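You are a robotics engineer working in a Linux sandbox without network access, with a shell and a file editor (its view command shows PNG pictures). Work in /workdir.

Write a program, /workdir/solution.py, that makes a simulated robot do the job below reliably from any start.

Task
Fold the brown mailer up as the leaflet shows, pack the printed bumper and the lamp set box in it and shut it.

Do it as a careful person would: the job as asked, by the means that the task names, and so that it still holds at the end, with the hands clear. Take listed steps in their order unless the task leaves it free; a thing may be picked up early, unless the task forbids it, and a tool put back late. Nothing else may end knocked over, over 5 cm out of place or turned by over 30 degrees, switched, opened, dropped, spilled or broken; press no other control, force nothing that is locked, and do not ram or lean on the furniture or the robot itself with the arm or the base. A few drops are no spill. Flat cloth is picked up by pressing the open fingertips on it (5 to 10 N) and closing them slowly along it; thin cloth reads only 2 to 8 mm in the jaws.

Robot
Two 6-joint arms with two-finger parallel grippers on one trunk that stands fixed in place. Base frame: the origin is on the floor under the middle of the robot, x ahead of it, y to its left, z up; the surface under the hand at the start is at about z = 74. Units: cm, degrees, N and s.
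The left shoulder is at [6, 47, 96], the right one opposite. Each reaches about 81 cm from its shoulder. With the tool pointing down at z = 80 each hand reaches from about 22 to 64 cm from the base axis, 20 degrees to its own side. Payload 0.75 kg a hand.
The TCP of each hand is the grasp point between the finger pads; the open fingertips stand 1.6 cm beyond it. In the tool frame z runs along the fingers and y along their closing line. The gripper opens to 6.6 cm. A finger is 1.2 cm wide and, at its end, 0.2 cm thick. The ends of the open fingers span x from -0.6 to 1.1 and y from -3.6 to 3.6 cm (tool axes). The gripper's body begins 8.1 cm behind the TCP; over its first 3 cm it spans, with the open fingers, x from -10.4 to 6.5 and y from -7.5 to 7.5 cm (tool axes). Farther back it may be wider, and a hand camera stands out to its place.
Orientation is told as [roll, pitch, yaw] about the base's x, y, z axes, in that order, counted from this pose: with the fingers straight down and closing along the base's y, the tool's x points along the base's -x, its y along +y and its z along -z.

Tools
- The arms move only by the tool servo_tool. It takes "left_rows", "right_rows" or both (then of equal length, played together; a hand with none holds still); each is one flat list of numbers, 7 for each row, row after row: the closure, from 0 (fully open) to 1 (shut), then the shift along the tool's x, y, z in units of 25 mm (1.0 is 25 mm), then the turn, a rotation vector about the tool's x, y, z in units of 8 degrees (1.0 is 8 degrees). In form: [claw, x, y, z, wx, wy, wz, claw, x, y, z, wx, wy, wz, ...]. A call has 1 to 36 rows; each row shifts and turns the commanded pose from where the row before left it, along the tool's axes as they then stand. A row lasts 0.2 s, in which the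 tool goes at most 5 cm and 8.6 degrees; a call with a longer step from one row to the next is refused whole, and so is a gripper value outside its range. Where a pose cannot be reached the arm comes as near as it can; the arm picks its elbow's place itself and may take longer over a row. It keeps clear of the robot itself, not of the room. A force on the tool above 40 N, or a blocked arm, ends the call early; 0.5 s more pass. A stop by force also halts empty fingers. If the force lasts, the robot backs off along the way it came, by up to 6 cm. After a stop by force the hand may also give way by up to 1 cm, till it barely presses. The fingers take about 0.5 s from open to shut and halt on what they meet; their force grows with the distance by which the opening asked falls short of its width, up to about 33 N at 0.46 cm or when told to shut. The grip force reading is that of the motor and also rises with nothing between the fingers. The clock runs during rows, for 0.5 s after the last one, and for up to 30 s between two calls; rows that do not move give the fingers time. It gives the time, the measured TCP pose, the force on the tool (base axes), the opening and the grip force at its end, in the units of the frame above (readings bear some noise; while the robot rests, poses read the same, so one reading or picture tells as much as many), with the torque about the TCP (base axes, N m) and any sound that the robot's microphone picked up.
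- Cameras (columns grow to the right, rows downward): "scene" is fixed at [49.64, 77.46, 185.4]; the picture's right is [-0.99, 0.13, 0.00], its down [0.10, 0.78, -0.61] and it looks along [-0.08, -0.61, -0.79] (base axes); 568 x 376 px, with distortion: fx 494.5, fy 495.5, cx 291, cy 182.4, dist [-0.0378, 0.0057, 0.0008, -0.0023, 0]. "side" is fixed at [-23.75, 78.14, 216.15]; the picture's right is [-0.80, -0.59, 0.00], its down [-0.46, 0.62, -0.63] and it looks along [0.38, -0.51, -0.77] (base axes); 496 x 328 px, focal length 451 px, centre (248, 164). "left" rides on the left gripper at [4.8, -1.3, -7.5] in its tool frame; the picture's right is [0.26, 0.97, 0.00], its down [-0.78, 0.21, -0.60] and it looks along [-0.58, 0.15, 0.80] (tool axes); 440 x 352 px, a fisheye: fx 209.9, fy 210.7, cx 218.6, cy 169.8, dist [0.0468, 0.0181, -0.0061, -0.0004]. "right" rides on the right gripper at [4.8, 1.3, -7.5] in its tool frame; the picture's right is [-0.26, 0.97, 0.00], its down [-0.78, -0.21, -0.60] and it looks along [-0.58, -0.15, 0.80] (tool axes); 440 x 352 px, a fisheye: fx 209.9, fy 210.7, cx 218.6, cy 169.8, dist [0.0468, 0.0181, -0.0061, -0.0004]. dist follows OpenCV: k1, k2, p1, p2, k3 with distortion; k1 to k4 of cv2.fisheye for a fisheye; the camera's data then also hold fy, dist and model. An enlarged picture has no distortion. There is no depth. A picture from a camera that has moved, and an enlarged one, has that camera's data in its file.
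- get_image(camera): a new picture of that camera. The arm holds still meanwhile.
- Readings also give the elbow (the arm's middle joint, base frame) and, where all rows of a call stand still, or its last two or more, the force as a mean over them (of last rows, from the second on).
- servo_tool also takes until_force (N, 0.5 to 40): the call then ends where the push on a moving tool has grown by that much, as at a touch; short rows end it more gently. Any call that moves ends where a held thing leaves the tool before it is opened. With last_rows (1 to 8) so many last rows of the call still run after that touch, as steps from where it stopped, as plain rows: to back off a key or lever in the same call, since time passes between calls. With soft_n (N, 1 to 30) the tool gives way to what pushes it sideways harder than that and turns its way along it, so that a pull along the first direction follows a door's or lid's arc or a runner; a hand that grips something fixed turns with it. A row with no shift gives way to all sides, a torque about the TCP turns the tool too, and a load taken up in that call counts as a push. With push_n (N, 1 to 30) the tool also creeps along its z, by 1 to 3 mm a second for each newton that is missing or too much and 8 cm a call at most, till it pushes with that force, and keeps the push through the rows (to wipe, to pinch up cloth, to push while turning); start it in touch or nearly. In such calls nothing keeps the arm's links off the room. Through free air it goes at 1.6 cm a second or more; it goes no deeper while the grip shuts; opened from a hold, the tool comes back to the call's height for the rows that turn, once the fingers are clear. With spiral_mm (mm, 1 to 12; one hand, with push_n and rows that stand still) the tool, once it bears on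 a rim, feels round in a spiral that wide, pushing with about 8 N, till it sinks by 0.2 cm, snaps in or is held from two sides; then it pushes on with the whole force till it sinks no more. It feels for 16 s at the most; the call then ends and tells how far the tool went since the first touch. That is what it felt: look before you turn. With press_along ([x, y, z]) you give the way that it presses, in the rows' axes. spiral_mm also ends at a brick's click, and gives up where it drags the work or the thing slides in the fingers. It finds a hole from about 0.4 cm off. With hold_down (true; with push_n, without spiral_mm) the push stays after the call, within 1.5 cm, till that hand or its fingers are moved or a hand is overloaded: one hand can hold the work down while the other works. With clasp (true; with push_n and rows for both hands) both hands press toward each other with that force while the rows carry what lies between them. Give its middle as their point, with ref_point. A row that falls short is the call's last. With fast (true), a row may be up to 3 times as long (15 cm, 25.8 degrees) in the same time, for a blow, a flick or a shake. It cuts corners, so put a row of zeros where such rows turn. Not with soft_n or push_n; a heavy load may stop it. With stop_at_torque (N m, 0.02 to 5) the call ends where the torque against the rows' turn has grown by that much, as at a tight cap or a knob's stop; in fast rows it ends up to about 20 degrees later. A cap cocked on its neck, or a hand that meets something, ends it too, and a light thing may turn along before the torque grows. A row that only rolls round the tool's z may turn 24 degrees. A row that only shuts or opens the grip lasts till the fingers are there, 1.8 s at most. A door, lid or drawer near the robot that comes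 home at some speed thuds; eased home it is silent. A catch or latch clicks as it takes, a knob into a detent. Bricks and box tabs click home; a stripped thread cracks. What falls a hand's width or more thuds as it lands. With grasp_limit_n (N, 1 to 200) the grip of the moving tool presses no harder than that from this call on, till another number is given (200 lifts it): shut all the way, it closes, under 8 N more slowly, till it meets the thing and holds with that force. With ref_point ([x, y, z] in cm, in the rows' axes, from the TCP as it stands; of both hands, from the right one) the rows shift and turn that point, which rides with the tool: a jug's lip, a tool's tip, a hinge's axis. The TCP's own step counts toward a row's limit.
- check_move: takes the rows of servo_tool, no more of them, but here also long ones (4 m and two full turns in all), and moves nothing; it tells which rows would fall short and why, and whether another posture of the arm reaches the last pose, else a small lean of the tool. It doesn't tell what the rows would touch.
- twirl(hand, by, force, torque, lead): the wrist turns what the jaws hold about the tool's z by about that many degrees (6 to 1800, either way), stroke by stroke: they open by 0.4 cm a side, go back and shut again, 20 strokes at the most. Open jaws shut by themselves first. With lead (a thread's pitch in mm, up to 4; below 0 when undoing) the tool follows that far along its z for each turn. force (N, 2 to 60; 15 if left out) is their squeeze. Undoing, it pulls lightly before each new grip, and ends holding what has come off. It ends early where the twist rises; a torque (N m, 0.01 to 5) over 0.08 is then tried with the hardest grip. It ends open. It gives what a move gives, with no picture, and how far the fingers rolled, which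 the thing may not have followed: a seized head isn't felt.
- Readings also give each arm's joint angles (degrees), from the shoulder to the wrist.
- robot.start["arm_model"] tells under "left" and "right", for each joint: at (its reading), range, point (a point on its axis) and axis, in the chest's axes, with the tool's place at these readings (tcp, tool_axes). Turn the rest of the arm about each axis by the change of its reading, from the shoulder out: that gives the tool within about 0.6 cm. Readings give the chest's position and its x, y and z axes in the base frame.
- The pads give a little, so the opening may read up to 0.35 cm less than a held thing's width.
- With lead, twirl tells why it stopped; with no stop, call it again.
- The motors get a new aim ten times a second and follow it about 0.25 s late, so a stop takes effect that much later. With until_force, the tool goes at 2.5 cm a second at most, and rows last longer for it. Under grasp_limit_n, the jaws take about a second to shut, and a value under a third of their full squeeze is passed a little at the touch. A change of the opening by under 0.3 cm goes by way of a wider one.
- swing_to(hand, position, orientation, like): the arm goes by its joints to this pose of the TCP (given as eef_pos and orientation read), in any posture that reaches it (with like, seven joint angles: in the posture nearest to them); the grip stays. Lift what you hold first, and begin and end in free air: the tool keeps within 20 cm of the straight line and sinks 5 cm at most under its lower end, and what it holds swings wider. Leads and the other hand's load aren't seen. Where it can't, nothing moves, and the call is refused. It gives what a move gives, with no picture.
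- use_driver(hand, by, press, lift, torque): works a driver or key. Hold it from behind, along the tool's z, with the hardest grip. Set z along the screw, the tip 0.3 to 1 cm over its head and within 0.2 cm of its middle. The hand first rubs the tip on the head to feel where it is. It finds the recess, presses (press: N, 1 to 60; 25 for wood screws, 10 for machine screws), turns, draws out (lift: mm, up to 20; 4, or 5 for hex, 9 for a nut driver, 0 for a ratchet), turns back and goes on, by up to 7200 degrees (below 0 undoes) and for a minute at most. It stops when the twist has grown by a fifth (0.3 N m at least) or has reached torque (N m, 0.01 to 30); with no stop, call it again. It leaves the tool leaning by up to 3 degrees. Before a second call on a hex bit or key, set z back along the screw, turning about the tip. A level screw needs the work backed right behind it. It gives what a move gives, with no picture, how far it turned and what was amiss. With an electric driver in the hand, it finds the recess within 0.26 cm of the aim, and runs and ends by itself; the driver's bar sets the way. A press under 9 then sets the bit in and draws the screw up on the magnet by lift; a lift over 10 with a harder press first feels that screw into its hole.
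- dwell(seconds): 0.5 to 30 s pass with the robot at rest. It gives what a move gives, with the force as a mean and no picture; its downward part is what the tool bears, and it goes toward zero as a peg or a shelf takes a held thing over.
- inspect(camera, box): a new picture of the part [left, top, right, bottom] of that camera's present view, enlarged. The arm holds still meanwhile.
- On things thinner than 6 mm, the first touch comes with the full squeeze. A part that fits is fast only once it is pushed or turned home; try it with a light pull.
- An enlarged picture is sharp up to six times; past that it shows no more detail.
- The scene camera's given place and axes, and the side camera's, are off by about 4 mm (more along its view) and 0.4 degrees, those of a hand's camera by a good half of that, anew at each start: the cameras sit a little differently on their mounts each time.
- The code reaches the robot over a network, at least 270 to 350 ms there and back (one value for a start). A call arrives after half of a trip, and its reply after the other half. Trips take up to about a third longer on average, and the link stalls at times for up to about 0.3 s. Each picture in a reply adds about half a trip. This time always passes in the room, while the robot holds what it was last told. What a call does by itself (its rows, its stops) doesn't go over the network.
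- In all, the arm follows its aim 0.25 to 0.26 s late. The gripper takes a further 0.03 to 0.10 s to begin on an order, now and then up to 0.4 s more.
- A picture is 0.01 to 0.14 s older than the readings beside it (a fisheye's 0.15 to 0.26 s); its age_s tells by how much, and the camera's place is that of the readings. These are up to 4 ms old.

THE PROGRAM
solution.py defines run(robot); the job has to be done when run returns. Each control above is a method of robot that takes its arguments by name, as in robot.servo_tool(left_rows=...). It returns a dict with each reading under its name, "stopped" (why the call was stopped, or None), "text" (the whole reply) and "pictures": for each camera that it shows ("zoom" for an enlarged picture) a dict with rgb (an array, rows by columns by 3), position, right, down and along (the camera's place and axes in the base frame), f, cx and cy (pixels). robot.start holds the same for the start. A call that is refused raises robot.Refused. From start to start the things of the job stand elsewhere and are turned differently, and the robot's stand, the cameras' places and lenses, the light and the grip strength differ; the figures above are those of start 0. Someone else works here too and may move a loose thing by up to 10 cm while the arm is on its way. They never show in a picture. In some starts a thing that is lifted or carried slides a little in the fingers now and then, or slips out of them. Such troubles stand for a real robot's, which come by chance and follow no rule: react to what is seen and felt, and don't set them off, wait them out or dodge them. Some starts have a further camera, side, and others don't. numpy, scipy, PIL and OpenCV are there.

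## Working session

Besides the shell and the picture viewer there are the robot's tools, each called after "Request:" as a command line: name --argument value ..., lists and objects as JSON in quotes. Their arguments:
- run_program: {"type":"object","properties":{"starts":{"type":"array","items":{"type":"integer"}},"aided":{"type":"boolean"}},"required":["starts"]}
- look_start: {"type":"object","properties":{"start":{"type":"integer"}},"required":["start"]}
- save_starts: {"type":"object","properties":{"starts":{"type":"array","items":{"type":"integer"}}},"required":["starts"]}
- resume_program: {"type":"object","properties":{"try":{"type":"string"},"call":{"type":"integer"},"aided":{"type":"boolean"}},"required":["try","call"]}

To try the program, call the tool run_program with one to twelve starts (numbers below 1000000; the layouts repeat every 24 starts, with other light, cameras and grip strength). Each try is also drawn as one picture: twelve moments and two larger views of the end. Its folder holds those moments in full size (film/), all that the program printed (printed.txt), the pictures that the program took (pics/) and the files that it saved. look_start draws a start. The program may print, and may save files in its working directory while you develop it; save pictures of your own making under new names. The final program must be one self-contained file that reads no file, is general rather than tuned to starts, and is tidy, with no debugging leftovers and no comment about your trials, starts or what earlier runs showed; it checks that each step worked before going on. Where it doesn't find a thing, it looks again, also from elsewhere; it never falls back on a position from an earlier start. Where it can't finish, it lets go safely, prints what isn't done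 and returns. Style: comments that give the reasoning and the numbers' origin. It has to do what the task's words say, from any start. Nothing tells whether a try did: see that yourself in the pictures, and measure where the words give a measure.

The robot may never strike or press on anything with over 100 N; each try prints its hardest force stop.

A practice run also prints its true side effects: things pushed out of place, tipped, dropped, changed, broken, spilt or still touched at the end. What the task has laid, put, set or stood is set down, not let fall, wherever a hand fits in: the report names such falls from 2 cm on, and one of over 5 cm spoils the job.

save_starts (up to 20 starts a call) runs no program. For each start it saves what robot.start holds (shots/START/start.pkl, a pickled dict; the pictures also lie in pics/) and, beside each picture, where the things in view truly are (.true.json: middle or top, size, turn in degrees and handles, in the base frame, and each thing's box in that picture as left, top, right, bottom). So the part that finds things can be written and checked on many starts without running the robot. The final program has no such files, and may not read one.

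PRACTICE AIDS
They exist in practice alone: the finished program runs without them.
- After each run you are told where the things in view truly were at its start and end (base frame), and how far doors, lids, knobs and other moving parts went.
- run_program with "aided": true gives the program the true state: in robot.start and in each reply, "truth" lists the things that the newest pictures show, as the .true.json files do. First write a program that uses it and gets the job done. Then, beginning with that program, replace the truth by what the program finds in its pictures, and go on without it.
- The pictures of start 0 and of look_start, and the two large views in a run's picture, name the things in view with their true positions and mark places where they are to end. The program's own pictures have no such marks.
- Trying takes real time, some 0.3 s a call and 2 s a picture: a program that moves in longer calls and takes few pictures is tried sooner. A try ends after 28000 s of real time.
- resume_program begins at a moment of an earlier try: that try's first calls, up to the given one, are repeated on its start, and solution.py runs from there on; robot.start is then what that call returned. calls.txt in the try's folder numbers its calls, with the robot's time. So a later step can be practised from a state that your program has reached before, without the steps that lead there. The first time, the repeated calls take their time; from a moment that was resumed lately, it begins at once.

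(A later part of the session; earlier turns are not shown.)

Request:
run_program --starts '[6,31,37]' --aided true

```text
start 6: the program ran to its end; ended at 125 s after 47 calls; force stops 0; side effects: none; picture: runs/049_start6/film.png
truly, at the start (base frame, cm): brown mailer middle [37.9, 1.3, 74.1], turned -96.0 degrees; printed bumper middle [34.1, 37.4, 74.8], turned 142.0 degrees; brown mailer inside top [38.3, 1.2, 74.3], turned -96.0 degrees; lamp set box middle [33.4, -26.6, 74.9], turned -78.0 degrees; brown mailer right wall top middle [36.3, -13.6, 74.1], turned to -0.0 degrees (shut 90.0, open 0.0); brown mailer right outer wall middle [36.7, -10.4, 74.1], turned to -0.0 degrees (shut 90.0, open 0.0); brown mailer right inner wall middle [36.0, -16.7, 74.1], turned to -0.0 degrees (shut 90.0, open 0.0); brown mailer right front ear middle [28.9, -8.6, 74.1], turned to -0.0 degrees (shut 90.0, open 0.0); brown mailer left front ear middle [31.1, 12.8, 74.1], turned to -0.0 degrees (shut 90.0, open 0.0); brown mailer left wall top middle [39.4, 16.2, 74.1], turned to -0.0 degrees (shut 90.0, open 0.0); brown mailer left outer wall middle [39.1, 13.0, 74.1], turned to -0.0 degrees (shut 90.0, open 0.0); brown mailer left inner wall middle [39.7, 19.3, 74.1], turned to -0.0 degrees (shut 90.0, open 0.0); brown mailer right back ear middle [44.6, -10.2, 74.1], turned to 0.0 degrees (shut 90.0, open 0.0); brown mailer front wall middle [29.9, 2.1, 74.1], turned to 0.0 degrees (shut 90.0, open 0.0); brown mailer left back ear middle [46.9, 11.2, 74.1], turned to 0.0 degrees (shut 90.0, open 0.0); brown mailer back wall middle [45.9, 0.5, 74.1], turned to -0.0 degrees (shut 90.0, open 0.0)
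truly, at the end (base frame, cm): brown mailer middle [36.8, 3.2, 74.2], turned -89.0 degrees; printed bumper middle [34.1, 37.4, 74.8], turned 142.0 degrees; brown mailer inside top [37.2, 3.2, 74.3], turned -89.0 degrees; lamp set box middle [33.4, -26.6, 74.9], turned -78.0 degrees; brown mailer left inner wall middle [36.5, 21.3, 74.2], turned to -0.0 degrees (shut 90.0, open 0.0); brown mailer left wall top middle [36.6, 18.2, 74.2], turned to 0.2 degrees (shut 90.0, open 0.0); brown mailer right inner wall middle [37.1, -14.9, 74.2], turned to 0.3 degrees (shut 90.0, open 0.0); brown mailer right wall top middle [37.0, -11.8, 74.2], turned to 0.0 degrees (shut 90.0, open 0.0); brown mailer left back ear middle [44.6, 14.0, 74.6], turned to 12.2 degrees (shut 90.0, open 0.0); brown mailer left outer wall middle [36.6, 14.9, 74.2], turned to 0.4 degrees (shut 90.0, open 0.0); brown mailer right outer wall middle [37.0, -8.6, 74.2], turned to -0.2 degrees (shut 90.0, open 0.0); brown mailer right front ear middle [31.3, -7.6, 76.9], turned to -1.0 degrees (shut 90.0, open 0.0); brown mailer left front ear middle [31.2, 13.8, 76.9], turned to 5.5 degrees (shut 90.0, open 0.0); brown mailer right back ear middle [44.9, -7.4, 74.2], turned to 1.3 degrees (shut 90.0, open 0.0); brown mailer left lid wing middle [52.6, 13.2, 74.2], turned to 0.3 degrees (shut 90.0, open 0.0); brown mailer back wall middle [44.9, 3.3, 74.2], turned to -0.0 degrees (shut 90.0, open 0.0)
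truly, parts that move: brown mailer right wall top turns from 90 (shut) to 0 (open) degrees: -0 at the start, -0.5 to 3.1 on the way, 0 at the end; brown mailer right outer wall turns from 90 (shut) to 0 (open) degrees: -0 at the start, -6.5 to 2.8 on the way, -0.2 at the end; brown mailer right inner wall turns from 90 (shut) to 0 (open) degrees: -0 at the start, -0 to 4.4 on the way, 0.3 at the end; brown mailer right front ear turns from 90 (shut) to 0 (open) degrees: -0 at the start, -6.9 to 0.2 on the way, -1 at the end; brown mailer left front ear turns from 90 (shut) to 0 (open) degrees: -0 at the start, -38.5 to 85.4 on the way, 5.5 at the end; brown mailer left wall top turns from 90 (shut) to 0 (open) degrees: -0 at the start, -0 to 0.4 on the way, 0.2 at the end; brown mailer left outer wall turns from 90 (shut) to 0 (open) degrees: -0 at the start, -0.2 to 0.5 on the way, 0.4 at the end; brown mailer left inner wall turns from 90 (shut) to 0 (open) degrees: -0 at the start, -0 to -0 on the way, -0 at the end

start 31: the program ran to its end; ended at 128 s after 48 calls; force stops 0; side effects: none; picture: runs/049_start31/film.png
truly, at the start (base frame, cm): brown mailer middle [35.4, 0.2, 74.1], turned -77.0 degrees; printed bumper middle [50.4, 33.4, 74.8], turned 136.0 degrees; brown mailer inside top [35.8, 0.2, 74.3], turned -77.0 degrees; lamp set box middle [35.5, -34.4, 74.9], turned -30.0 degrees; brown mailer right front ear middle [30.1, -12.1, 74.1], turned to -0.0 degrees (shut 90.0, open 0.0); brown mailer right outer wall middle [38.1, -11.3, 74.1], turned to -0.0 degrees (shut 90.0, open 0.0); brown mailer right wall top middle [38.8, -14.4, 74.1], turned to -0.0 degrees (shut 90.0, open 0.0); brown mailer right inner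 wall middle [39.5, -17.5, 74.1], turned to -0.0 degrees (shut 90.0, open 0.0); brown mailer front wall middle [27.6, -1.6, 74.1], turned to 0.0 degrees (shut 90.0, open 0.0); brown mailer right back ear middle [45.6, -8.5, 74.1], turned to 0.0 degrees (shut 90.0, open 0.0); brown mailer left front ear middle [25.3, 8.8, 74.1], turned to -0.0 degrees (shut 90.0, open 0.0); brown mailer left outer wall middle [32.8, 11.6, 74.1], turned to -0.0 degrees (shut 90.0, open 0.0); brown mailer left wall top middle [32.1, 14.8, 74.1], turned to -0.0 degrees (shut 90.0, open 0.0); brown mailer left inner wall middle [31.4, 17.8, 74.1], turned to -0.0 degrees (shut 90.0, open 0.0); brown mailer back wall middle [43.3, 2.0, 74.1], turned to -0.0 degrees (shut 90.0, open 0.0); brown mailer left back ear middle [40.7, 12.4, 74.1], turned to 0.0 degrees (shut 90.0, open 0.0)
truly, at the end (base frame, cm): brown mailer middle [37.6, 1.0, 74.2], turned -87.0 degrees; printed bumper middle [50.4, 33.4, 74.8], turned 136.0 degrees; brown mailer inside top [38.0, 1.0, 74.3], turned -87.0 degrees; lamp set box middle [35.5, -34.4, 74.9], turned -30.0 degrees; brown mailer right inner wall middle [38.6, -17.1, 74.2], turned to 0.3 degrees (shut 90.0, open 0.0); brown mailer right wall top middle [38.4, -14.0, 74.2], turned to -0.3 degrees (shut 90.0, open 0.0); brown mailer left inner wall middle [36.6, 19.1, 74.2], turned to -0.0 degrees (shut 90.0, open 0.0); brown mailer left wall top middle [36.8, 16.0, 74.2], turned to 0.2 degrees (shut 90.0, open 0.0); brown mailer left back ear middle [44.9, 12.1, 74.4], turned to 5.6 degrees (shut 90.0, open 0.0); brown mailer right outer wall middle [38.2, -10.7, 74.2], turned to 0.0 degrees (shut 90.0, open 0.0); brown mailer left outer wall middle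 [37.0, 12.7, 74.2], turned to 0.1 degrees (shut 90.0, open 0.0); brown mailer right back ear middle [46.1, -9.3, 74.2], turned to 0.1 degrees (shut 90.0, open 0.0); brown mailer right front ear middle [30.3, -10.2, 74.2], turned to 0.0 degrees (shut 90.0, open 0.0); brown mailer left lid wing middle [53.0, 11.6, 74.2], turned to 0.0 degrees (shut 90.0, open 0.0); brown mailer left front ear middle [29.2, 10.5, 75.8], turned to 48.9 degrees (shut 90.0, open 0.0); brown mailer back wall middle [45.7, 1.4, 74.2], turned to -0.0 degrees (shut 90.0, open 0.0)
truly, parts that move: brown mailer right front ear turns from 90 (shut) to 0 (open) degrees: -0 at the start, -0 to -0 on the way, 0 at the end; brown mailer right outer wall turns from 90 (shut) to 0 (open) degrees: -0 at the start, -0.2 to 0.1 on the way, 0 at the end; brown mailer right wall top turns from 90 (shut) to 0 (open) degrees: -0 at the start, -0.7 to 0.2 on the way, -0.3 at the end; brown mailer right inner wall turns from 90 (shut) to 0 (open) degrees: -0 at the start, -0 to 0.9 on the way, 0.3 at the end; brown mailer front wall turns from 90 (shut) to 0 (open) degrees: 0 at the start, -0.2 to 1 on the way, 0 at the end; brown mailer right back ear turns from 90 (shut) to 0 (open) degrees: 0 at the start, 0 to 0.1 on the way, 0.1 at the end; brown mailer left front ear turns from 90 (shut) to 0 (open) degrees: -0 at the start, -0 to 93.3 on the way, 48.9 at the end; brown mailer left outer wall turns from 90 (shut) to 0 (open) degrees: -0 at the start, -0 to 0.3 on the way, 0.1 at the end

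start 37: the program ran to its end; ended at 126 s after 45 calls; force stops 0; side effects: none; picture: runs/049_start37/film.png
truly, at the start (base frame, cm): brown mailer middle [32.1, 2.6, 74.1], turned -110.0 degrees; printed bumper middle [33.8, 30.9, 74.8], turned 129.0 degrees; brown mailer inside top [32.5, 2.5, 74.3], turned -110.0 degrees; lamp set box middle [36.5, -24.6, 74.9], turned 167.0 degrees; brown mailer left inner wall middle [38.3, 19.7, 74.1], turned to -0.0 degrees (shut 90.0, open 0.0); brown mailer left wall top middle [37.2, 16.7, 74.1], turned to -0.0 degrees (shut 90.0, open 0.0); brown mailer left outer wall middle [36.1, 13.7, 74.1], turned to -0.0 degrees (shut 90.0, open 0.0); brown mailer left back ear middle [43.2, 10.0, 74.1], turned to 0.0 degrees (shut 90.0, open 0.0); brown mailer left front ear middle [28.3, 15.4, 74.1], turned to -0.0 degrees (shut 90.0, open 0.0); brown mailer right back ear middle [35.9, -10.2, 74.1], turned to 0.0 degrees (shut 90.0, open 0.0); brown mailer right outer wall middle [28.1, -8.4, 74.1], turned to -0.0 degrees (shut 90.0, open 0.0); brown mailer right wall top middle [27.0, -11.5, 74.1], turned to -0.0 degrees (shut 90.0, open 0.0); brown mailer left lid wing middle [50.5, 6.4, 74.1], turned to 0.0 degrees (shut 90.0, open 0.0); brown mailer right inner wall middle [25.9, -14.4, 74.1], turned to -0.0 degrees (shut 90.0, open 0.0); brown mailer right lid wing middle [43.8, -12.0, 74.1], turned to 0.0 degrees (shut 90.0, open 0.0); brown mailer back wall middle [39.7, -0.1, 74.1], turned to -0.0 degrees (shut 90.0, open 0.0)
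truly, at the end (base frame, cm): brown mailer middle [37.4, 2.5, 74.2], turned -92.0 degrees; printed bumper middle [33.8, 30.9, 74.8], turned 129.0 degrees; brown mailer inside top [37.8, 2.5, 74.3], turned -92.0 degrees; lamp set box middle [36.5, -24.6, 74.9], turned 167.0 degrees; brown mailer left inner wall middle [38.1, 20.6, 74.2], turned to -0.0 degrees (shut 90.0, open 0.0); brown mailer left wall top middle [38.0, 17.5, 74.2], turned to 0.3 degrees (shut 90.0, open 0.0); brown mailer right inner wall middle [36.6, -15.6, 74.2], turned to 0.3 degrees (shut 90.0, open 0.0); brown mailer right wall top middle [36.8, -12.5, 74.2], turned to -0.4 degrees (shut 90.0, open 0.0); brown mailer left back ear middle [45.7, 12.9, 74.4], turned to 5.9 degrees (shut 90.0, open 0.0); brown mailer left outer wall middle [37.9, 14.3, 74.2], turned to 0.1 degrees (shut 90.0, open 0.0); brown mailer right outer wall middle [36.9, -9.2, 74.2], turned to 0.0 degrees (shut 90.0, open 0.0); brown mailer right back ear middle [44.8, -8.5, 74.2], turned to 0.1 degrees (shut 90.0, open 0.0); brown mailer right front ear middle [29.0, -7.9, 74.2], turned to 0.1 degrees (shut 90.0, open 0.0); brown mailer left lid wing middle [53.7, 11.7, 74.2], turned to 0.1 degrees (shut 90.0, open 0.0); brown mailer left front ear middle [29.9, 13.6, 74.2], turned to 0.0 degrees (shut 90.0, open 0.0); brown mailer back wall middle [45.4, 2.2, 74.1], turned to 0.0 degrees (shut 90.0, open 0.0)
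truly, parts that move: brown mailer left inner wall turns from 90 (shut) to 0 (open) degrees: -0 at the start, -0 to -0 on the way, -0 at the end; brown mailer left wall top turns from 90 (shut) to 0 (open) degrees: -0 at the start, -0 to 0.4 on the way, 0.3 at the end; brown mailer left outer wall turns from 90 (shut) to 0 (open) degrees: -0 at the start, -0 to 0.2 on the way, 0.1 at the end; brown mailer left back ear turns from 90 (shut) to 0 (open) degrees: 0 at the start, 0 to 5.9 on the way, 5.9 at the end; brown mailer left front ear turns from 90 (shut) to 0 (open) degrees: -0 at the start, -0 to -0 on the way, 0 at the end; brown mailer right back ear turns from 90 (shut) to 0 (open) degrees: 0 at the start, 0 to 0.1 on the way, 0.1 at the end; brown mailer right outer wall turns from 90 (shut) to 0 (open) degrees: -0 at the start, -0 to 0.1 on the way, 0 at the end; brown mailer right wall top turns from 90 (shut) to 0 (open) degrees: -0 at the start, -0.5 to 0.6 on the way, -0.4 at the end
```

```bash
cd /workdir; for s in 6 31 37; do echo == $s; cat runs/049_start$s/log.txt; done
```

```text
== 6
1 dpress |l -0.1,11.6,0.4 e-0.1,0.1,0.6 F-6,5,20 w0.0 |r -0.0,-11.7,0.5 e-0.0,-0.2,0.7 F-4,-8,21 w0.0 |box 0.0,0.0 0
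2 dragged |l 0.6,11.6,0.5 e0.6,0.1,0.7 F12,-6,-1 w0.0 |r 0.5,-11.3,0.5 e0.5,0.2,0.7 F9,8,-2 w0.0 |box 1.1,0.3 -3
3 dragged |l 0.7,11.5,0.5 e0.7,0.0,0.7 F12,-8,2 w0.0 |r 0.4,-11.2,0.5 e0.4,0.3,0.7 F13,10,-2 w0.0 |box 1.2,0.3 -4
7 held |r -3.9,-4.6,0.6 e0.1,0.4,0.3 F-7,-9,20 w0.0 |box 0.2,0.3 -1
9 touch |l -7.6,11.4,0.5 e-0.1,0.2,0.6 F-13,21,25 w6.6 |box -0.0,0.1 0
10 seek |l -7.3,9.8,0.5 e0.2,0.5,0.0 F-7,12,6 w6.6 |box -0.0,0.1 0
11 seek |l -7.3,9.5,0.5 e0.2,0.7,0.0 F-7,19,12 w6.6 |box -0.0,0.1 0
12 seek |l -7.3,9.5,0.4 e0.2,1.0,-0.0 F-10,24,13 w6.6 |box -0.0,0.1 0
   edge 12.94 z0 0.06
13 lift |l -7.3,8.2,3.8 e0.2,1.0,0.1 F-5,15,3 w6.6 |box -0.0,0.1 1 Lfe45
14 pinch |l -7.4,8.5,2.2 e0.1,-0.0,-0.0 F6,-13,-2 w0.2 |box 0.1,0.2 1 Lfe83
15 unhold |r -3.9,-5.1,6.0 e0.1,-0.1,-1.0 F-1,-2,-8 w0.0 |box 0.1,0.2 0
17 held |r 0.1,-17.2,0.5 e0.1,0.3,0.2 F-13,-12,22 w0.0 |box 0.2,0.4 1
18 first |l -4.4,8.4,3.2 e0.0,-0.3,0.0 F-14,9,4 w0.2 |box 0.0,0.3 0 t1 F62 Lfe85
19 loose |l -6.3,8.3,2.7 e-0.2,0.3,-0.5 F-6,10,1 w1.2 |box -0.1,0.3 1 F28 Lfe79
20 again |l -6.0,8.6,3.3 e0.1,-0.1,0.2 F6,-14,-7 w0.2 |box 0.0,0.3 0 t4 F22 Lfe82
21 over |l -4.8,10.6,2.8 e0.3,-0.0,0.4 F9,-4,-9 w0.2 |box -0.1,0.4 1 t4 F88 Lfe1 Rbe2 Rfe-2 Ro3
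22 over |l -4.2,10.0,2.6 e0.1,-0.1,-0.1 F-10,6,5 w0.2 |box 0.3,0.5 0 t3 F140 Lfe-38 Rfe-6
23 held |box 0.4,0.5 -1 t2
24 back |l -4.9,10.6,2.3 e0.1,0.0,-0.1 F-8,3,4 w0.2 |box -0.3,0.6 2 t1 F86 Lfe16 Rfe-1 Ri4 Ro-6 Rt3
25 free |l -4.5,15.0,8.0 e-0.1,-0.1,0.2 F9,-6,-10 w2.5 |box -0.3,0.6 2 F82 Lfe6 Ri1 Ro-0 Rt-0
26 unhold |r 0.1,-17.5,8.0 e0.1,0.0,-1.0 F-1,-1,-10 w0.0 |box -0.4,0.4 2
   STATE F82 Lfe6 Rbe1 Rfe-1 Rw1 (array([36. ,  2.2, 74.2]), 2.0, 0)
30 held |r 3.8,-4.4,0.6 e-0.2,0.6,0.3 F-11,-14,20 w0.0 |box 0.0,1.0 2
32 touch |l 7.4,11.4,0.5 e-0.1,0.3,0.5 F-23,20,21 w6.6 |box 0.0,0.0 0
33 seek |l 7.9,10.2,0.4 e0.4,1.0,0.0 F-14,19,13 w6.6 |box 0.0,0.1 0
   edge 13.66 z0 0.01
34 lift |l 7.9,8.9,3.1 e0.4,1.0,-0.6 F-2,7,-5 w6.6 |box 0.1,0.1 -1 Lbe34
35 pinch |l 7.6,9.4,2.1 e0.1,0.1,-0.2 F14,-11,-4 w0.0 |box 0.2,0.2 -1 Lbe12
36 unhold |r 3.6,-5.0,5.5 e-0.4,0.0,-1.5 F-1,-1,-8 w0.0 |box 0.1,0.1 -1
38 held |r 0.4,-17.1,0.5 e0.4,0.4,0.2 F-10,-9,20 w0.0 |box 0.3,0.3 -1
39 first |l 4.8,9.5,3.2 e0.3,0.3,0.0 F3,0,10 w0.0 |box 0.1,0.1 0 Lfe7 !! lcam~Lfe 0.4@10/14
40 loose |l 6.0,8.8,2.8 e-0.1,0.2,-0.4 F-9,9,4 w1.2 |box 0.1,0.1 0 Lfe6 !! lcam~Lfe 0.4@0/8
41 again |l 6.2,9.3,3.1 e0.1,0.1,0.0 F9,-9,-4 w0.0 |box 0.1,0.1 0
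42 over |l 5.3,10.6,2.1 e-0.0,0.0,-0.3 F-10,3,6 w0.0 |box 0.1,0.1 0
43 over |l 4.4,9.9,2.5 e-0.1,0.2,-0.4 F10,-7,-8 w0.0 |box 0.1,0.1 0
44 held |box 0.1,0.2 0
45 back |l 5.2,10.7,2.1 e-0.1,0.1,-0.3 F11,-4,-12 w0.0 |box 0.1,0.2 0
46 free |l 5.2,16.3,6.4 e-0.1,-0.0,-0.1 F11,-3,-10 w2.5 |box 0.1,0.2 0
47 unhold |r 0.1,-17.3,8.3 e0.1,0.2,-0.7 F-0,-2,-10 w0.0 |box 0.1,0.1 0
   STATE F82 Lbe12 Lfe6 Rbe1 Rfe-1 Rw1 (array([36.8,  3.2, 74.2]), 1.0, 0)
== 31
1 dpress |l -0.0,11.5,-0.0 e-0.0,-0.0,0.2 F0,0,12 w0.0 |r -0.2,-11.6,0.0 e-0.2,-0.1,0.2 F-9,-5,13 w0.0 |box 0.0,0.0 0
2 dragged |l -0.4,11.1,-0.0 e-0.4,-0.4,0.2 F-12,10,9 w0.0 |r 0.4,-11.4,0.1 e0.4,0.1,0.3 F15,12,-2 w0.0 |box 0.3,-0.3 5
3 dragged |l -0.2,11.1,-0.0 e-0.2,-0.4,0.2 F-13,8,7 w0.0 |r 0.4,-11.4,0.1 e0.4,0.1,0.3 F13,13,-4 w0.0 |box 0.4,-0.4 5
7 held |r -3.9,-4.6,0.1 e0.1,0.4,-0.2 F-8,-14,21 w0.0 |box 0.2,0.4 0
9 touch |l -7.7,11.1,0.3 e-0.2,-0.1,0.3 F-12,18,20 w6.6 |box 0.0,0.0 0
10 touch |l -7.6,11.1,0.3 e-0.1,-0.1,0.8 F-12,19,30 w6.6 |box 0.1,0.0 0
11 seek |l -7.4,10.0,0.2 e0.1,0.7,-0.0 F-10,23,13 w6.6 |box 0.1,0.1 0
12 seek |l -7.3,9.9,0.2 e0.2,1.1,-0.1 F-11,27,16 w6.6 |box 0.1,0.1 0
   edge 13.36 z0 -0.17
13 lift |l -7.3,8.4,3.7 e0.2,0.8,0.2 F-6,14,4 w6.6 |box 0.1,0.1 0 Lfe49
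14 pinch |l -7.0,8.4,3.7 e0.4,-0.6,1.5 F2,-5,5 w0.0 |box 0.1,0.1 0 Lfe93
15 unhold |r -4.1,-5.2,5.2 e-0.1,-0.2,-1.8 F-1,-3,-9 w0.0 |box 0.0,-0.3 1 Lfe88
16  |r 0.0,-17.3,0.3 e0.0,0.2,0.0 F-3,-4,6 w0.0 |box 0.5,-1.6 4 Lfe62
17 held |r 0.3,-17.0,-0.1 e0.3,0.5,-0.4 F-11,-11,20 w0.0 |box 0.5,-1.4 5
18 first |l -4.5,8.6,3.0 e-0.1,-0.1,-0.1 F-16,15,5 w0.0 |box 0.1,0.1 0 Lfe54
19 loose |l -6.2,8.2,2.8 e-0.2,0.1,-0.4 F-7,12,3 w1.2 |box 0.1,0.1 0
20 again |l -6.0,8.7,3.1 e0.1,-0.0,-0.0 F4,-16,-7 w0.0 |box 0.2,0.1 0
21 over |l -5.2,10.4,2.5 e-0.0,-0.2,0.1 F10,-7,-11 w0.0 |box 0.2,0.2 0
22 over |l -4.4,10.0,2.6 e-0.2,-0.1,-0.1 F-10,7,5 w0.0 |box 0.2,0.2 0
23 held |box 0.2,0.2 0
24 back |l -5.0,10.4,2.5 e-0.1,-0.2,-0.0 F-8,6,6 w0.0 |box 0.2,0.2 0
25 free |l -4.5,14.9,7.9 e-0.1,-0.2,0.1 F8,-8,-8 w2.5 |box 0.1,0.3 0 Lfe49
26 unhold |r -0.1,-17.3,7.5 e-0.1,0.2,-1.5 F-3,-0,-10 w0.0 |box -0.1,0.0 0
   STATE Lfe49 (array([36.6,  0. , 74.2]), 4.0, 0)
30 held |r 4.3,-4.5,-0.1 e0.3,0.5,-0.4 F-11,-11,21 w0.0 |box 0.4,0.6 0
32 touch |l 7.3,11.3,0.3 e-0.2,0.1,0.3 F-22,23,18 w6.6 |box 0.0,0.0 0
33 touch |l 7.4,11.3,0.2 e-0.1,0.1,0.8 F-18,19,25 w6.6 |box 0.0,0.0 0
34 seek |l 7.8,10.1,0.2 e0.3,0.8,0.0 F-14,17,6 w6.6 |box 0.0,0.1 0
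   edge 13.54 z0 -0.21
35 lift |l 7.4,8.1,2.7 e-0.1,0.3,-0.8 F-2,3,-7 w6.6 |box 0.2,0.2 -1 Lbe6
36 pinch |l 7.4,9.2,1.9 e-0.0,-0.0,-0.3 F17,-16,-5 w0.0 |box 0.2,0.2 -1
37 unhold |r 3.9,-5.2,4.7 e-0.1,-0.2,-2.3 F-2,-3,-9 w0.0 |box 0.1,-0.0 -1
39 held |r 0.5,-17.0,-0.1 e0.5,0.5,-0.4 F-12,-8,22 w0.0 |box 0.4,0.4 -1
40 first |l 4.4,9.3,2.8 e-0.1,0.1,-0.3 F2,-2,5 w0.0 |box 0.0,0.0 0 !! lcam~Lfe 0.8@12/14
41 loose |l 5.9,8.7,2.7 e-0.1,0.1,-0.5 F-10,11,3 w1.2 |box 0.1,-0.0 0
42 again |l 6.2,9.1,3.2 e0.1,-0.1,0.1 F4,-3,-2 w0.0 |box 0.1,-0.0 0
43 over |l 5.2,10.5,2.2 e-0.2,-0.1,-0.3 F-12,5,7 w0.0 |box 0.1,0.1 0
44 over |l 4.3,9.8,2.5 e-0.2,0.1,-0.4 F13,-10,-8 w0.0 |box 0.1,0.1 0
45 held |box 0.1,0.1 0
46 back |l 5.1,10.5,2.1 e-0.1,-0.1,-0.4 F11,-5,-10 w0.0 |box 0.1,0.1 0
47 free |l 5.1,16.2,6.2 e-0.3,-0.1,-0.3 F10,-6,-10 w2.5 |box 0.1,0.1 0
48 unhold |r 0.1,-17.3,7.5 e0.1,0.2,-1.5 F-2,-3,-9 w0.0 |box 0.1,-0.0 0
   STATE Lbe6 Lfe49 (array([37.6,  1. , 74.2]), 3.0, 0)
== 37
1 dpress |l -0.1,11.6,0.3 e-0.1,0.1,0.5 F-2,4,18 w0.0 |r -0.1,-11.6,0.3 e-0.1,-0.1,0.5 F-0,-9,18 w0.0 |box 0.0,0.0 0
2 dragged |l 0.3,11.4,0.3 e0.3,-0.1,0.5 F7,-4,-4 w0.0 |r -0.4,-10.6,0.4 e-0.4,0.9,0.6 F-12,-7,11 w0.0 |box -0.6,0.4 -8
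3 dragged |l 0.6,11.4,0.3 e0.6,-0.1,0.5 F10,-12,-3 w0.0 |r -0.3,-10.7,0.4 e-0.3,0.8,0.6 F-15,-6,10 w0.0 |box -0.5,0.4 -9
7 held |r -3.9,-4.6,0.4 e0.1,0.4,0.1 F-7,-11,20 w0.0 |box 0.3,0.5 0
9 touch |l -7.5,11.5,0.5 e0.0,0.4,0.5 F-16,25,27 w6.6 |box 0.0,0.0 0
10 seek |l -7.5,10.0,1.2 e0.0,0.7,0.8 F-7,11,4 w6.6 |box 0.0,0.0 0
   edge 13.41 z0 -0.0
11 lift |l -7.4,8.3,4.5 e0.1,0.7,0.8 F-1,2,-10 w6.6 |box 0.0,0.0 0
12 pinch |l -7.2,9.7,3.0 e0.3,0.6,0.8 F4,-10,-7 w0.0 |box 0.0,0.0 0
13 unhold |r -3.5,-4.3,7.8 e0.5,0.7,0.8 F-1,-0,-7 w0.0 |box 0.0,0.0 0
15 held |r -0.0,-17.3,0.4 e-0.0,0.2,0.1 F-8,-6,19 w0.0 |box 0.2,0.3 0
16 first |l -4.4,9.4,3.9 e-0.0,0.7,0.7 F-19,13,6 w0.0 |box 0.0,0.0 0
17 loose |l -6.1,8.9,3.6 e-0.0,0.8,0.4 F-3,4,2 w1.2 |box 0.0,0.0 0
18 again |l -5.7,9.4,4.1 e0.4,0.7,1.0 F7,-14,-7 w0.0 |box 0.0,0.0 0
19 over |l -5.0,11.0,3.6 e0.2,0.4,1.1 F11,-5,-11 w0.0 |box 0.0,0.0 0
20 over |l -4.3,10.6,3.4 e-0.0,0.5,0.7 F-11,6,4 w0.0 |box 0.0,0.0 0
21 held |box 0.1,0.0 0
22 back |l -4.9,11.1,3.3 e0.0,0.5,0.8 F-10,5,6 w0.0 |box 0.1,0.0 0
23 free |l -4.5,15.4,8.8 e-0.1,0.3,1.0 F10,-7,-8 w2.5 |box 0.1,0.0 0
24 unhold |r -0.2,-17.7,8.4 e-0.2,-0.2,-0.6 F0,-1,-8 w0.0 |box 0.0,0.0 0
   STATE  (array([36.6,  1.6, 74.2]), -1.0, 0)
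28 held |r 4.0,-4.6,0.4 e0.0,0.4,0.1 F-9,-12,20 w0.0 |box 0.4,0.5 -1
30 touch |l 7.6,11.2,0.5 e0.1,0.0,0.5 F-23,19,21 w6.6 |box -0.0,0.1 0
31 seek |l 7.8,10.3,0.5 e0.3,1.1,0.0 F-16,19,9 w6.6 |box -0.0,0.1 0
   edge 13.77 z0 0.03
32 lift |l 7.5,8.3,3.1 e-0.0,0.3,-0.6 F4,-3,-7 w6.6 |box 0.1,0.1 0 Lbe6
33 pinch |l 7.6,9.3,2.3 e0.1,-0.1,0.1 F17,-13,-2 w0.0 |box 0.2,0.2 0
34 unhold |r 3.9,-5.2,5.3 e-0.1,-0.2,-1.7 F0,-2,-8 w0.0 |box 0.0,0.0 0
36 held |r 0.4,-17.0,0.4 e0.4,0.5,0.1 F-10,-10,18 w0.0 |box 0.3,0.4 0
37 first |l 4.4,9.5,2.7 e-0.1,0.4,-0.4 F3,-2,3 w0.0 |box 0.0,0.0 0
38 loose |l 5.9,8.9,2.7 e-0.2,0.3,-0.5 F-11,11,4 w1.2 |box 0.1,0.0 0
39 again |l 6.2,9.3,3.2 e0.1,0.2,0.2 F-1,-0,-2 w0.0 |box 0.1,0.1 0
40 over |l 5.2,10.6,2.1 e-0.1,0.1,-0.3 F-13,3,7 w0.0 |box 0.1,0.1 0
41 over |l 4.5,9.9,2.6 e0.0,0.1,-0.3 F12,-8,-8 w0.0 |box 0.1,0.1 0
42 held |box 0.1,0.1 0
43 back |l 5.2,10.8,2.2 e-0.0,0.2,-0.3 F13,-4,-11 w0.0 |box 0.1,0.1 0
44 free |l 5.2,16.3,6.3 e-0.1,-0.0,-0.1 F12,-5,-10 w2.5 |box 0.1,0.1 0
45 unhold |r 0.1,-17.4,8.3 e0.1,0.1,-0.7 F-0,-1,-8 w0.0 |box 0.1,0.0 0
   STATE Lbe6 (array([37.4,  2.5, 74.2]), -2.0, 0)
```

```bash
cd /workdir && for s in 6 31 37; do ls -la --time-style=full-iso runs/049_start$s | head -20; done; tail -60 runs/049_start6/calls.txt | cut -c1-120; nproc; uptime; ps aux --sort=-%cpu | head
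```

```text
total 1472
drwxr-xr-x  4 agent agent    4096 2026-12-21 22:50:19.299329764 +0000 .
drwxr-xr-x 52 agent agent    4096 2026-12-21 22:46:15.179319532 +0000 ..
-rw-r--r--  1 agent agent     970 1970-01-01 00:00:00.000000000 +0000 calls.txt
drwxr-xr-x  2 agent agent    4096 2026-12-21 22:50:19.283329763 +0000 film
-rw-r--r--  1 agent agent 1456610 1970-01-01 00:00:00.000000000 +0000 film.png
-rw-r--r--  1 agent agent    3011 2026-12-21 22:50:06.904388439 +0000 log.txt
drwxr-xr-x  2 agent agent    4096 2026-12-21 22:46:16.512078053 +0000 pics
-rw-r--r--  1 agent agent       0 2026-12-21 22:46:16.315319580 +0000 printed.txt
-rw-r--r--  1 agent agent   21911 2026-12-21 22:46:15.191319915 +0000 solution.py
total 1452
drwxr-xr-x  4 agent agent    4096 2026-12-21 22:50:28.747330160 +0000 .
drwxr-xr-x 52 agent agent    4096 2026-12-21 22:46:15.179319532 +0000 ..
-rw-r--r--  1 agent agent     992 1970-01-01 00:00:00.000000000 +0000 calls.txt
drwxr-xr-x  2 agent agent    4096 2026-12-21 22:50:28.723330159 +0000 film
-rw-r--r--  1 agent agent 1436850 1970-01-01 00:00:00.000000000 +0000 film.png
-rw-r--r--  1 agent agent    2997 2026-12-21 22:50:17.067329670 +0000 log.txt
drwxr-xr-x  2 agent agent    4096 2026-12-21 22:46:15.701633745 +0000 pics
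-rw-r--r--  1 agent agent       0 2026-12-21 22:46:15.476069880 +0000 printed.txt
-rw-r--r--  1 agent agent   21911 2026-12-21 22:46:14.422177123 +0000 solution.py
total 1480
drwxr-xr-x  4 agent agent    4096 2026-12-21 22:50:00.775328987 +0000 .
drwxr-xr-x 52 agent agent    4096 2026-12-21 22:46:15.179319532 +0000 ..
-rw-r--r--  1 agent agent     929 1970-01-01 00:00:00.000000000 +0000 calls.txt
drwxr-xr-x  2 agent agent    4096 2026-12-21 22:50:00.755328987 +0000 film
-rw-r--r--  1 agent agent 1463826 1970-01-01 00:00:00.000000000 +0000 film.png
-rw-r--r--  1 agent agent    2613 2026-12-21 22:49:47.784255957 +0000 log.txt
drwxr-xr-x  2 agent agent    4096 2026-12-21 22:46:10.264225207 +0000 pics
-rw-r--r--  1 agent agent       0 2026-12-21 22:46:10.074700471 +0000 printed.txt
-rw-r--r--  1 agent agent   21911 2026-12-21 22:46:08.949068666 +0000 solution.py
1 3.3 s servo_tool
2 5.0 s servo_tool
3 6.2 s servo_tool
4 7.8 s servo_tool
5 9.4 s servo_tool
6 11.7 s servo_tool
7 14.1 s servo_tool
8 15.7 s servo_tool
9 16.9 s servo_tool
10 18.7 s servo_tool
11 19.7 s servo_tool
12 20.7 s servo_tool
13 23.2 s servo_tool
14 25.9 s servo_tool
15 27.5 s servo_tool
16 30.3 s servo_tool
17 32.7 s servo_tool
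18 36.4 s servo_tool
19 38.9 s servo_tool
20 41.4 s servo_tool
21 46.4 s servo_tool
22 49.9 s servo_tool
23 56.7 s dwell
24 60.7 s servo_tool
25 63.8 s servo_tool
26 65.5 s servo_tool
27 68.8 s servo_tool
28 70.5 s servo_tool
29 72.7 s servo_tool
30 75.1 s servo_tool
31 76.8 s servo_tool
32 78.0 s servo_tool
33 80.0 s servo_tool
34 82.5 s servo_tool
35 85.0 s servo_tool
36 86.6 s servo_tool
37 89.3 s servo_tool
38 91.7 s servo_tool
39 95.6 s servo_tool
40 98.3 s servo_tool
41 100.4 s servo_tool
42 104.9 s servo_tool
43 109.2 s servo_tool
44 116.0 s dwell
45 120.5 s servo_tool
46 123.4 s servo_tool
47 125.0 s servo_tool
2
 22:56:08 up  4:21,  0 users,  load average: 0.01, 0.05, 0.02
USER       PID %CPU %MEM    VSZ   RSS TTY      STAT START   TIME COMMAND
root      5381  0.4  0.0      0     0 ?        I    22:38   0:04 [kdamond.0]
root         1  0.3  0.3  67884 13268 ?        S<Ll 18:34   0:52 /process_api --firecracker-init --addr 0.0.0.0:2024 --max-ws-buffer-size 32768 --block-local-connections --log-vsock-port 5002 --control-vsock-port 5001 --listen-vsock-port 2024 --tcp-readiness-only --auth-required
root        15  0.0  0.0      0     0 ?        I    18:34   0:01 [rcu_preempt]
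root      4489  0.0  0.0      0     0 ?        I    21:15   0:00 [kworker/0:2-cgroup_free]
root      5392  0.0  0.0      0     0 ?        I    22:38   0:00 [kworker/1:0-mm_percpu_wq]
root      5619  0.0  0.0      0     0 ?        I    22:46   0:00 [kworker/0:1-events]
root        38  0.0  0.0      0     0 ?        S    18:34   0:00 [kcompactd0]
agent      447  0.0  0.1   5972  4968 ?        Ss   18:35   0:00 bash /dev/fd/3
```

View /workdir/runs/049_start37/film.png

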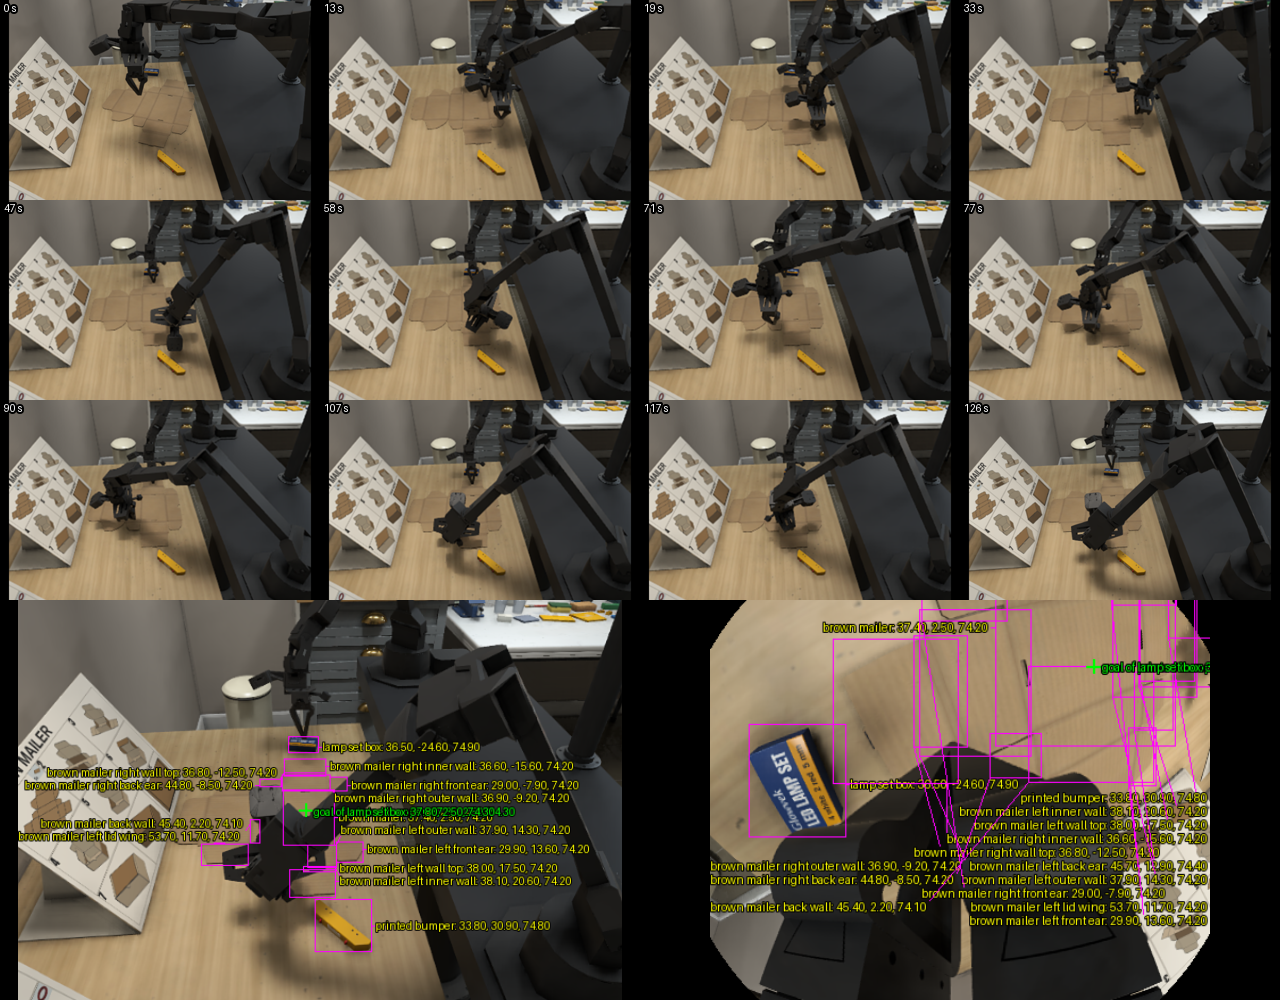

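```bash
cd /workdir && ls runs/049_start31/film runs/049_start31/pics; head -18 runs/049_start31/calls.txt; python3 - <<'EOF'
import pickle
s=pickle.load(open('shots/31/start.pkl','rb'))
print(s.keys()); print(s['text'][:1500])
EOF
```

```text
runs/049_start31/film:
00_0s.png
01_12s.png
02_18s.png
03_32s.png
04_48s.png
05_58s.png
06_72s.png
07_78s.png
08_92s.png
09_108s.png
10_119s.png
11_128s.png

runs/049_start31/pics:
000_left.json
000_left.png
000_right.json
000_right.png
000_scene.json
000_scene.png
000_side.json
000_side.png
1 3.5 s servo_tool
2 5.2 s servo_tool
3 6.6 s servo_tool
4 8.0 s servo_tool
5 9.7 s servo_tool
6 12.1 s servo_tool
7 14.5 s servo_tool
8 16.1 s servo_tool
9 17.4 s servo_tool
10 18.4 s servo_tool
11 20.5 s servo_tool
12 21.6 s servo_tool
13 24.1 s servo_tool
14 27.1 s servo_tool
15 28.8 s servo_tool
16 31.6 s servo_tool
17 34.0 s servo_tool
18 37.8 s servo_tool
dict_keys(['stopped', 'text', 'clock', 'left_eef_pos', 'left_orientation', 'left_contact_force', 'left_torque', 'left_width', 'left_grasp_force', 'left_joint angles', 'left_elbow', 'right_eef_pos', 'right_orientation', 'right_contact_force', 'right_torque', 'right_width', 'right_grasp_force', 'right_joint angles', 'right_elbow', 'chest position', 'chest axes', 'pictures', 'arm_model'])
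clock: 0.0
left_eef_pos: [27.36, 9.77, 107.12]
left_orientation: [0.7, 0.3, -0.1]
left_contact_force: [-0.1, 0.5, -0.9]
left_torque: [-0.03, 0.01, 0.0]
left_width: 6.58
left_grasp_force: 0.1
left_joint angles: [60.2, 14.7, 0.0, 68.5, -0.1, 97.6, 60.1]
left_elbow: [12.72, 35.27, 123.34]
right_eef_pos: [32.76, -13.52, 103.64]
right_orientation: [-0.5, 0.3, 0.0]
right_contact_force: [-1.1, -0.3, 0.1]
right_torque: [-0.03, 0.04, 0.01]
right_width: 6.6
right_grasp_force: 0.1
right_joint angles: [51.4, 14.1, 0.0, 75.9, 0.0, 90.6, 51.4]
right_elbow: [14.26, -36.8, 123.54]
chest position: [0.02, -0.01, 96.01]
chest axes: [[1.0, -0.0004, 0.0], [0.0004, 1.0, 0.0], [0.0, 0.0, 1.0]]
```

```bash
cd /workdir && python3 - <<'EOF'
import cv2
a=cv2.imread('runs/049_start31/film/03_32s.png'); print(a.shape)
h,w=a.shape[:2]
cv2.imwrite('/tmp/a.png',cv2.resize(a[int(h*.25):int(h*.8),int(w*.35):int(w*.75)],None,fx=4,fy=4,interpolation=cv2.INTER_CUBIC))
EOF
```

```text
(400, 640, 3)
```

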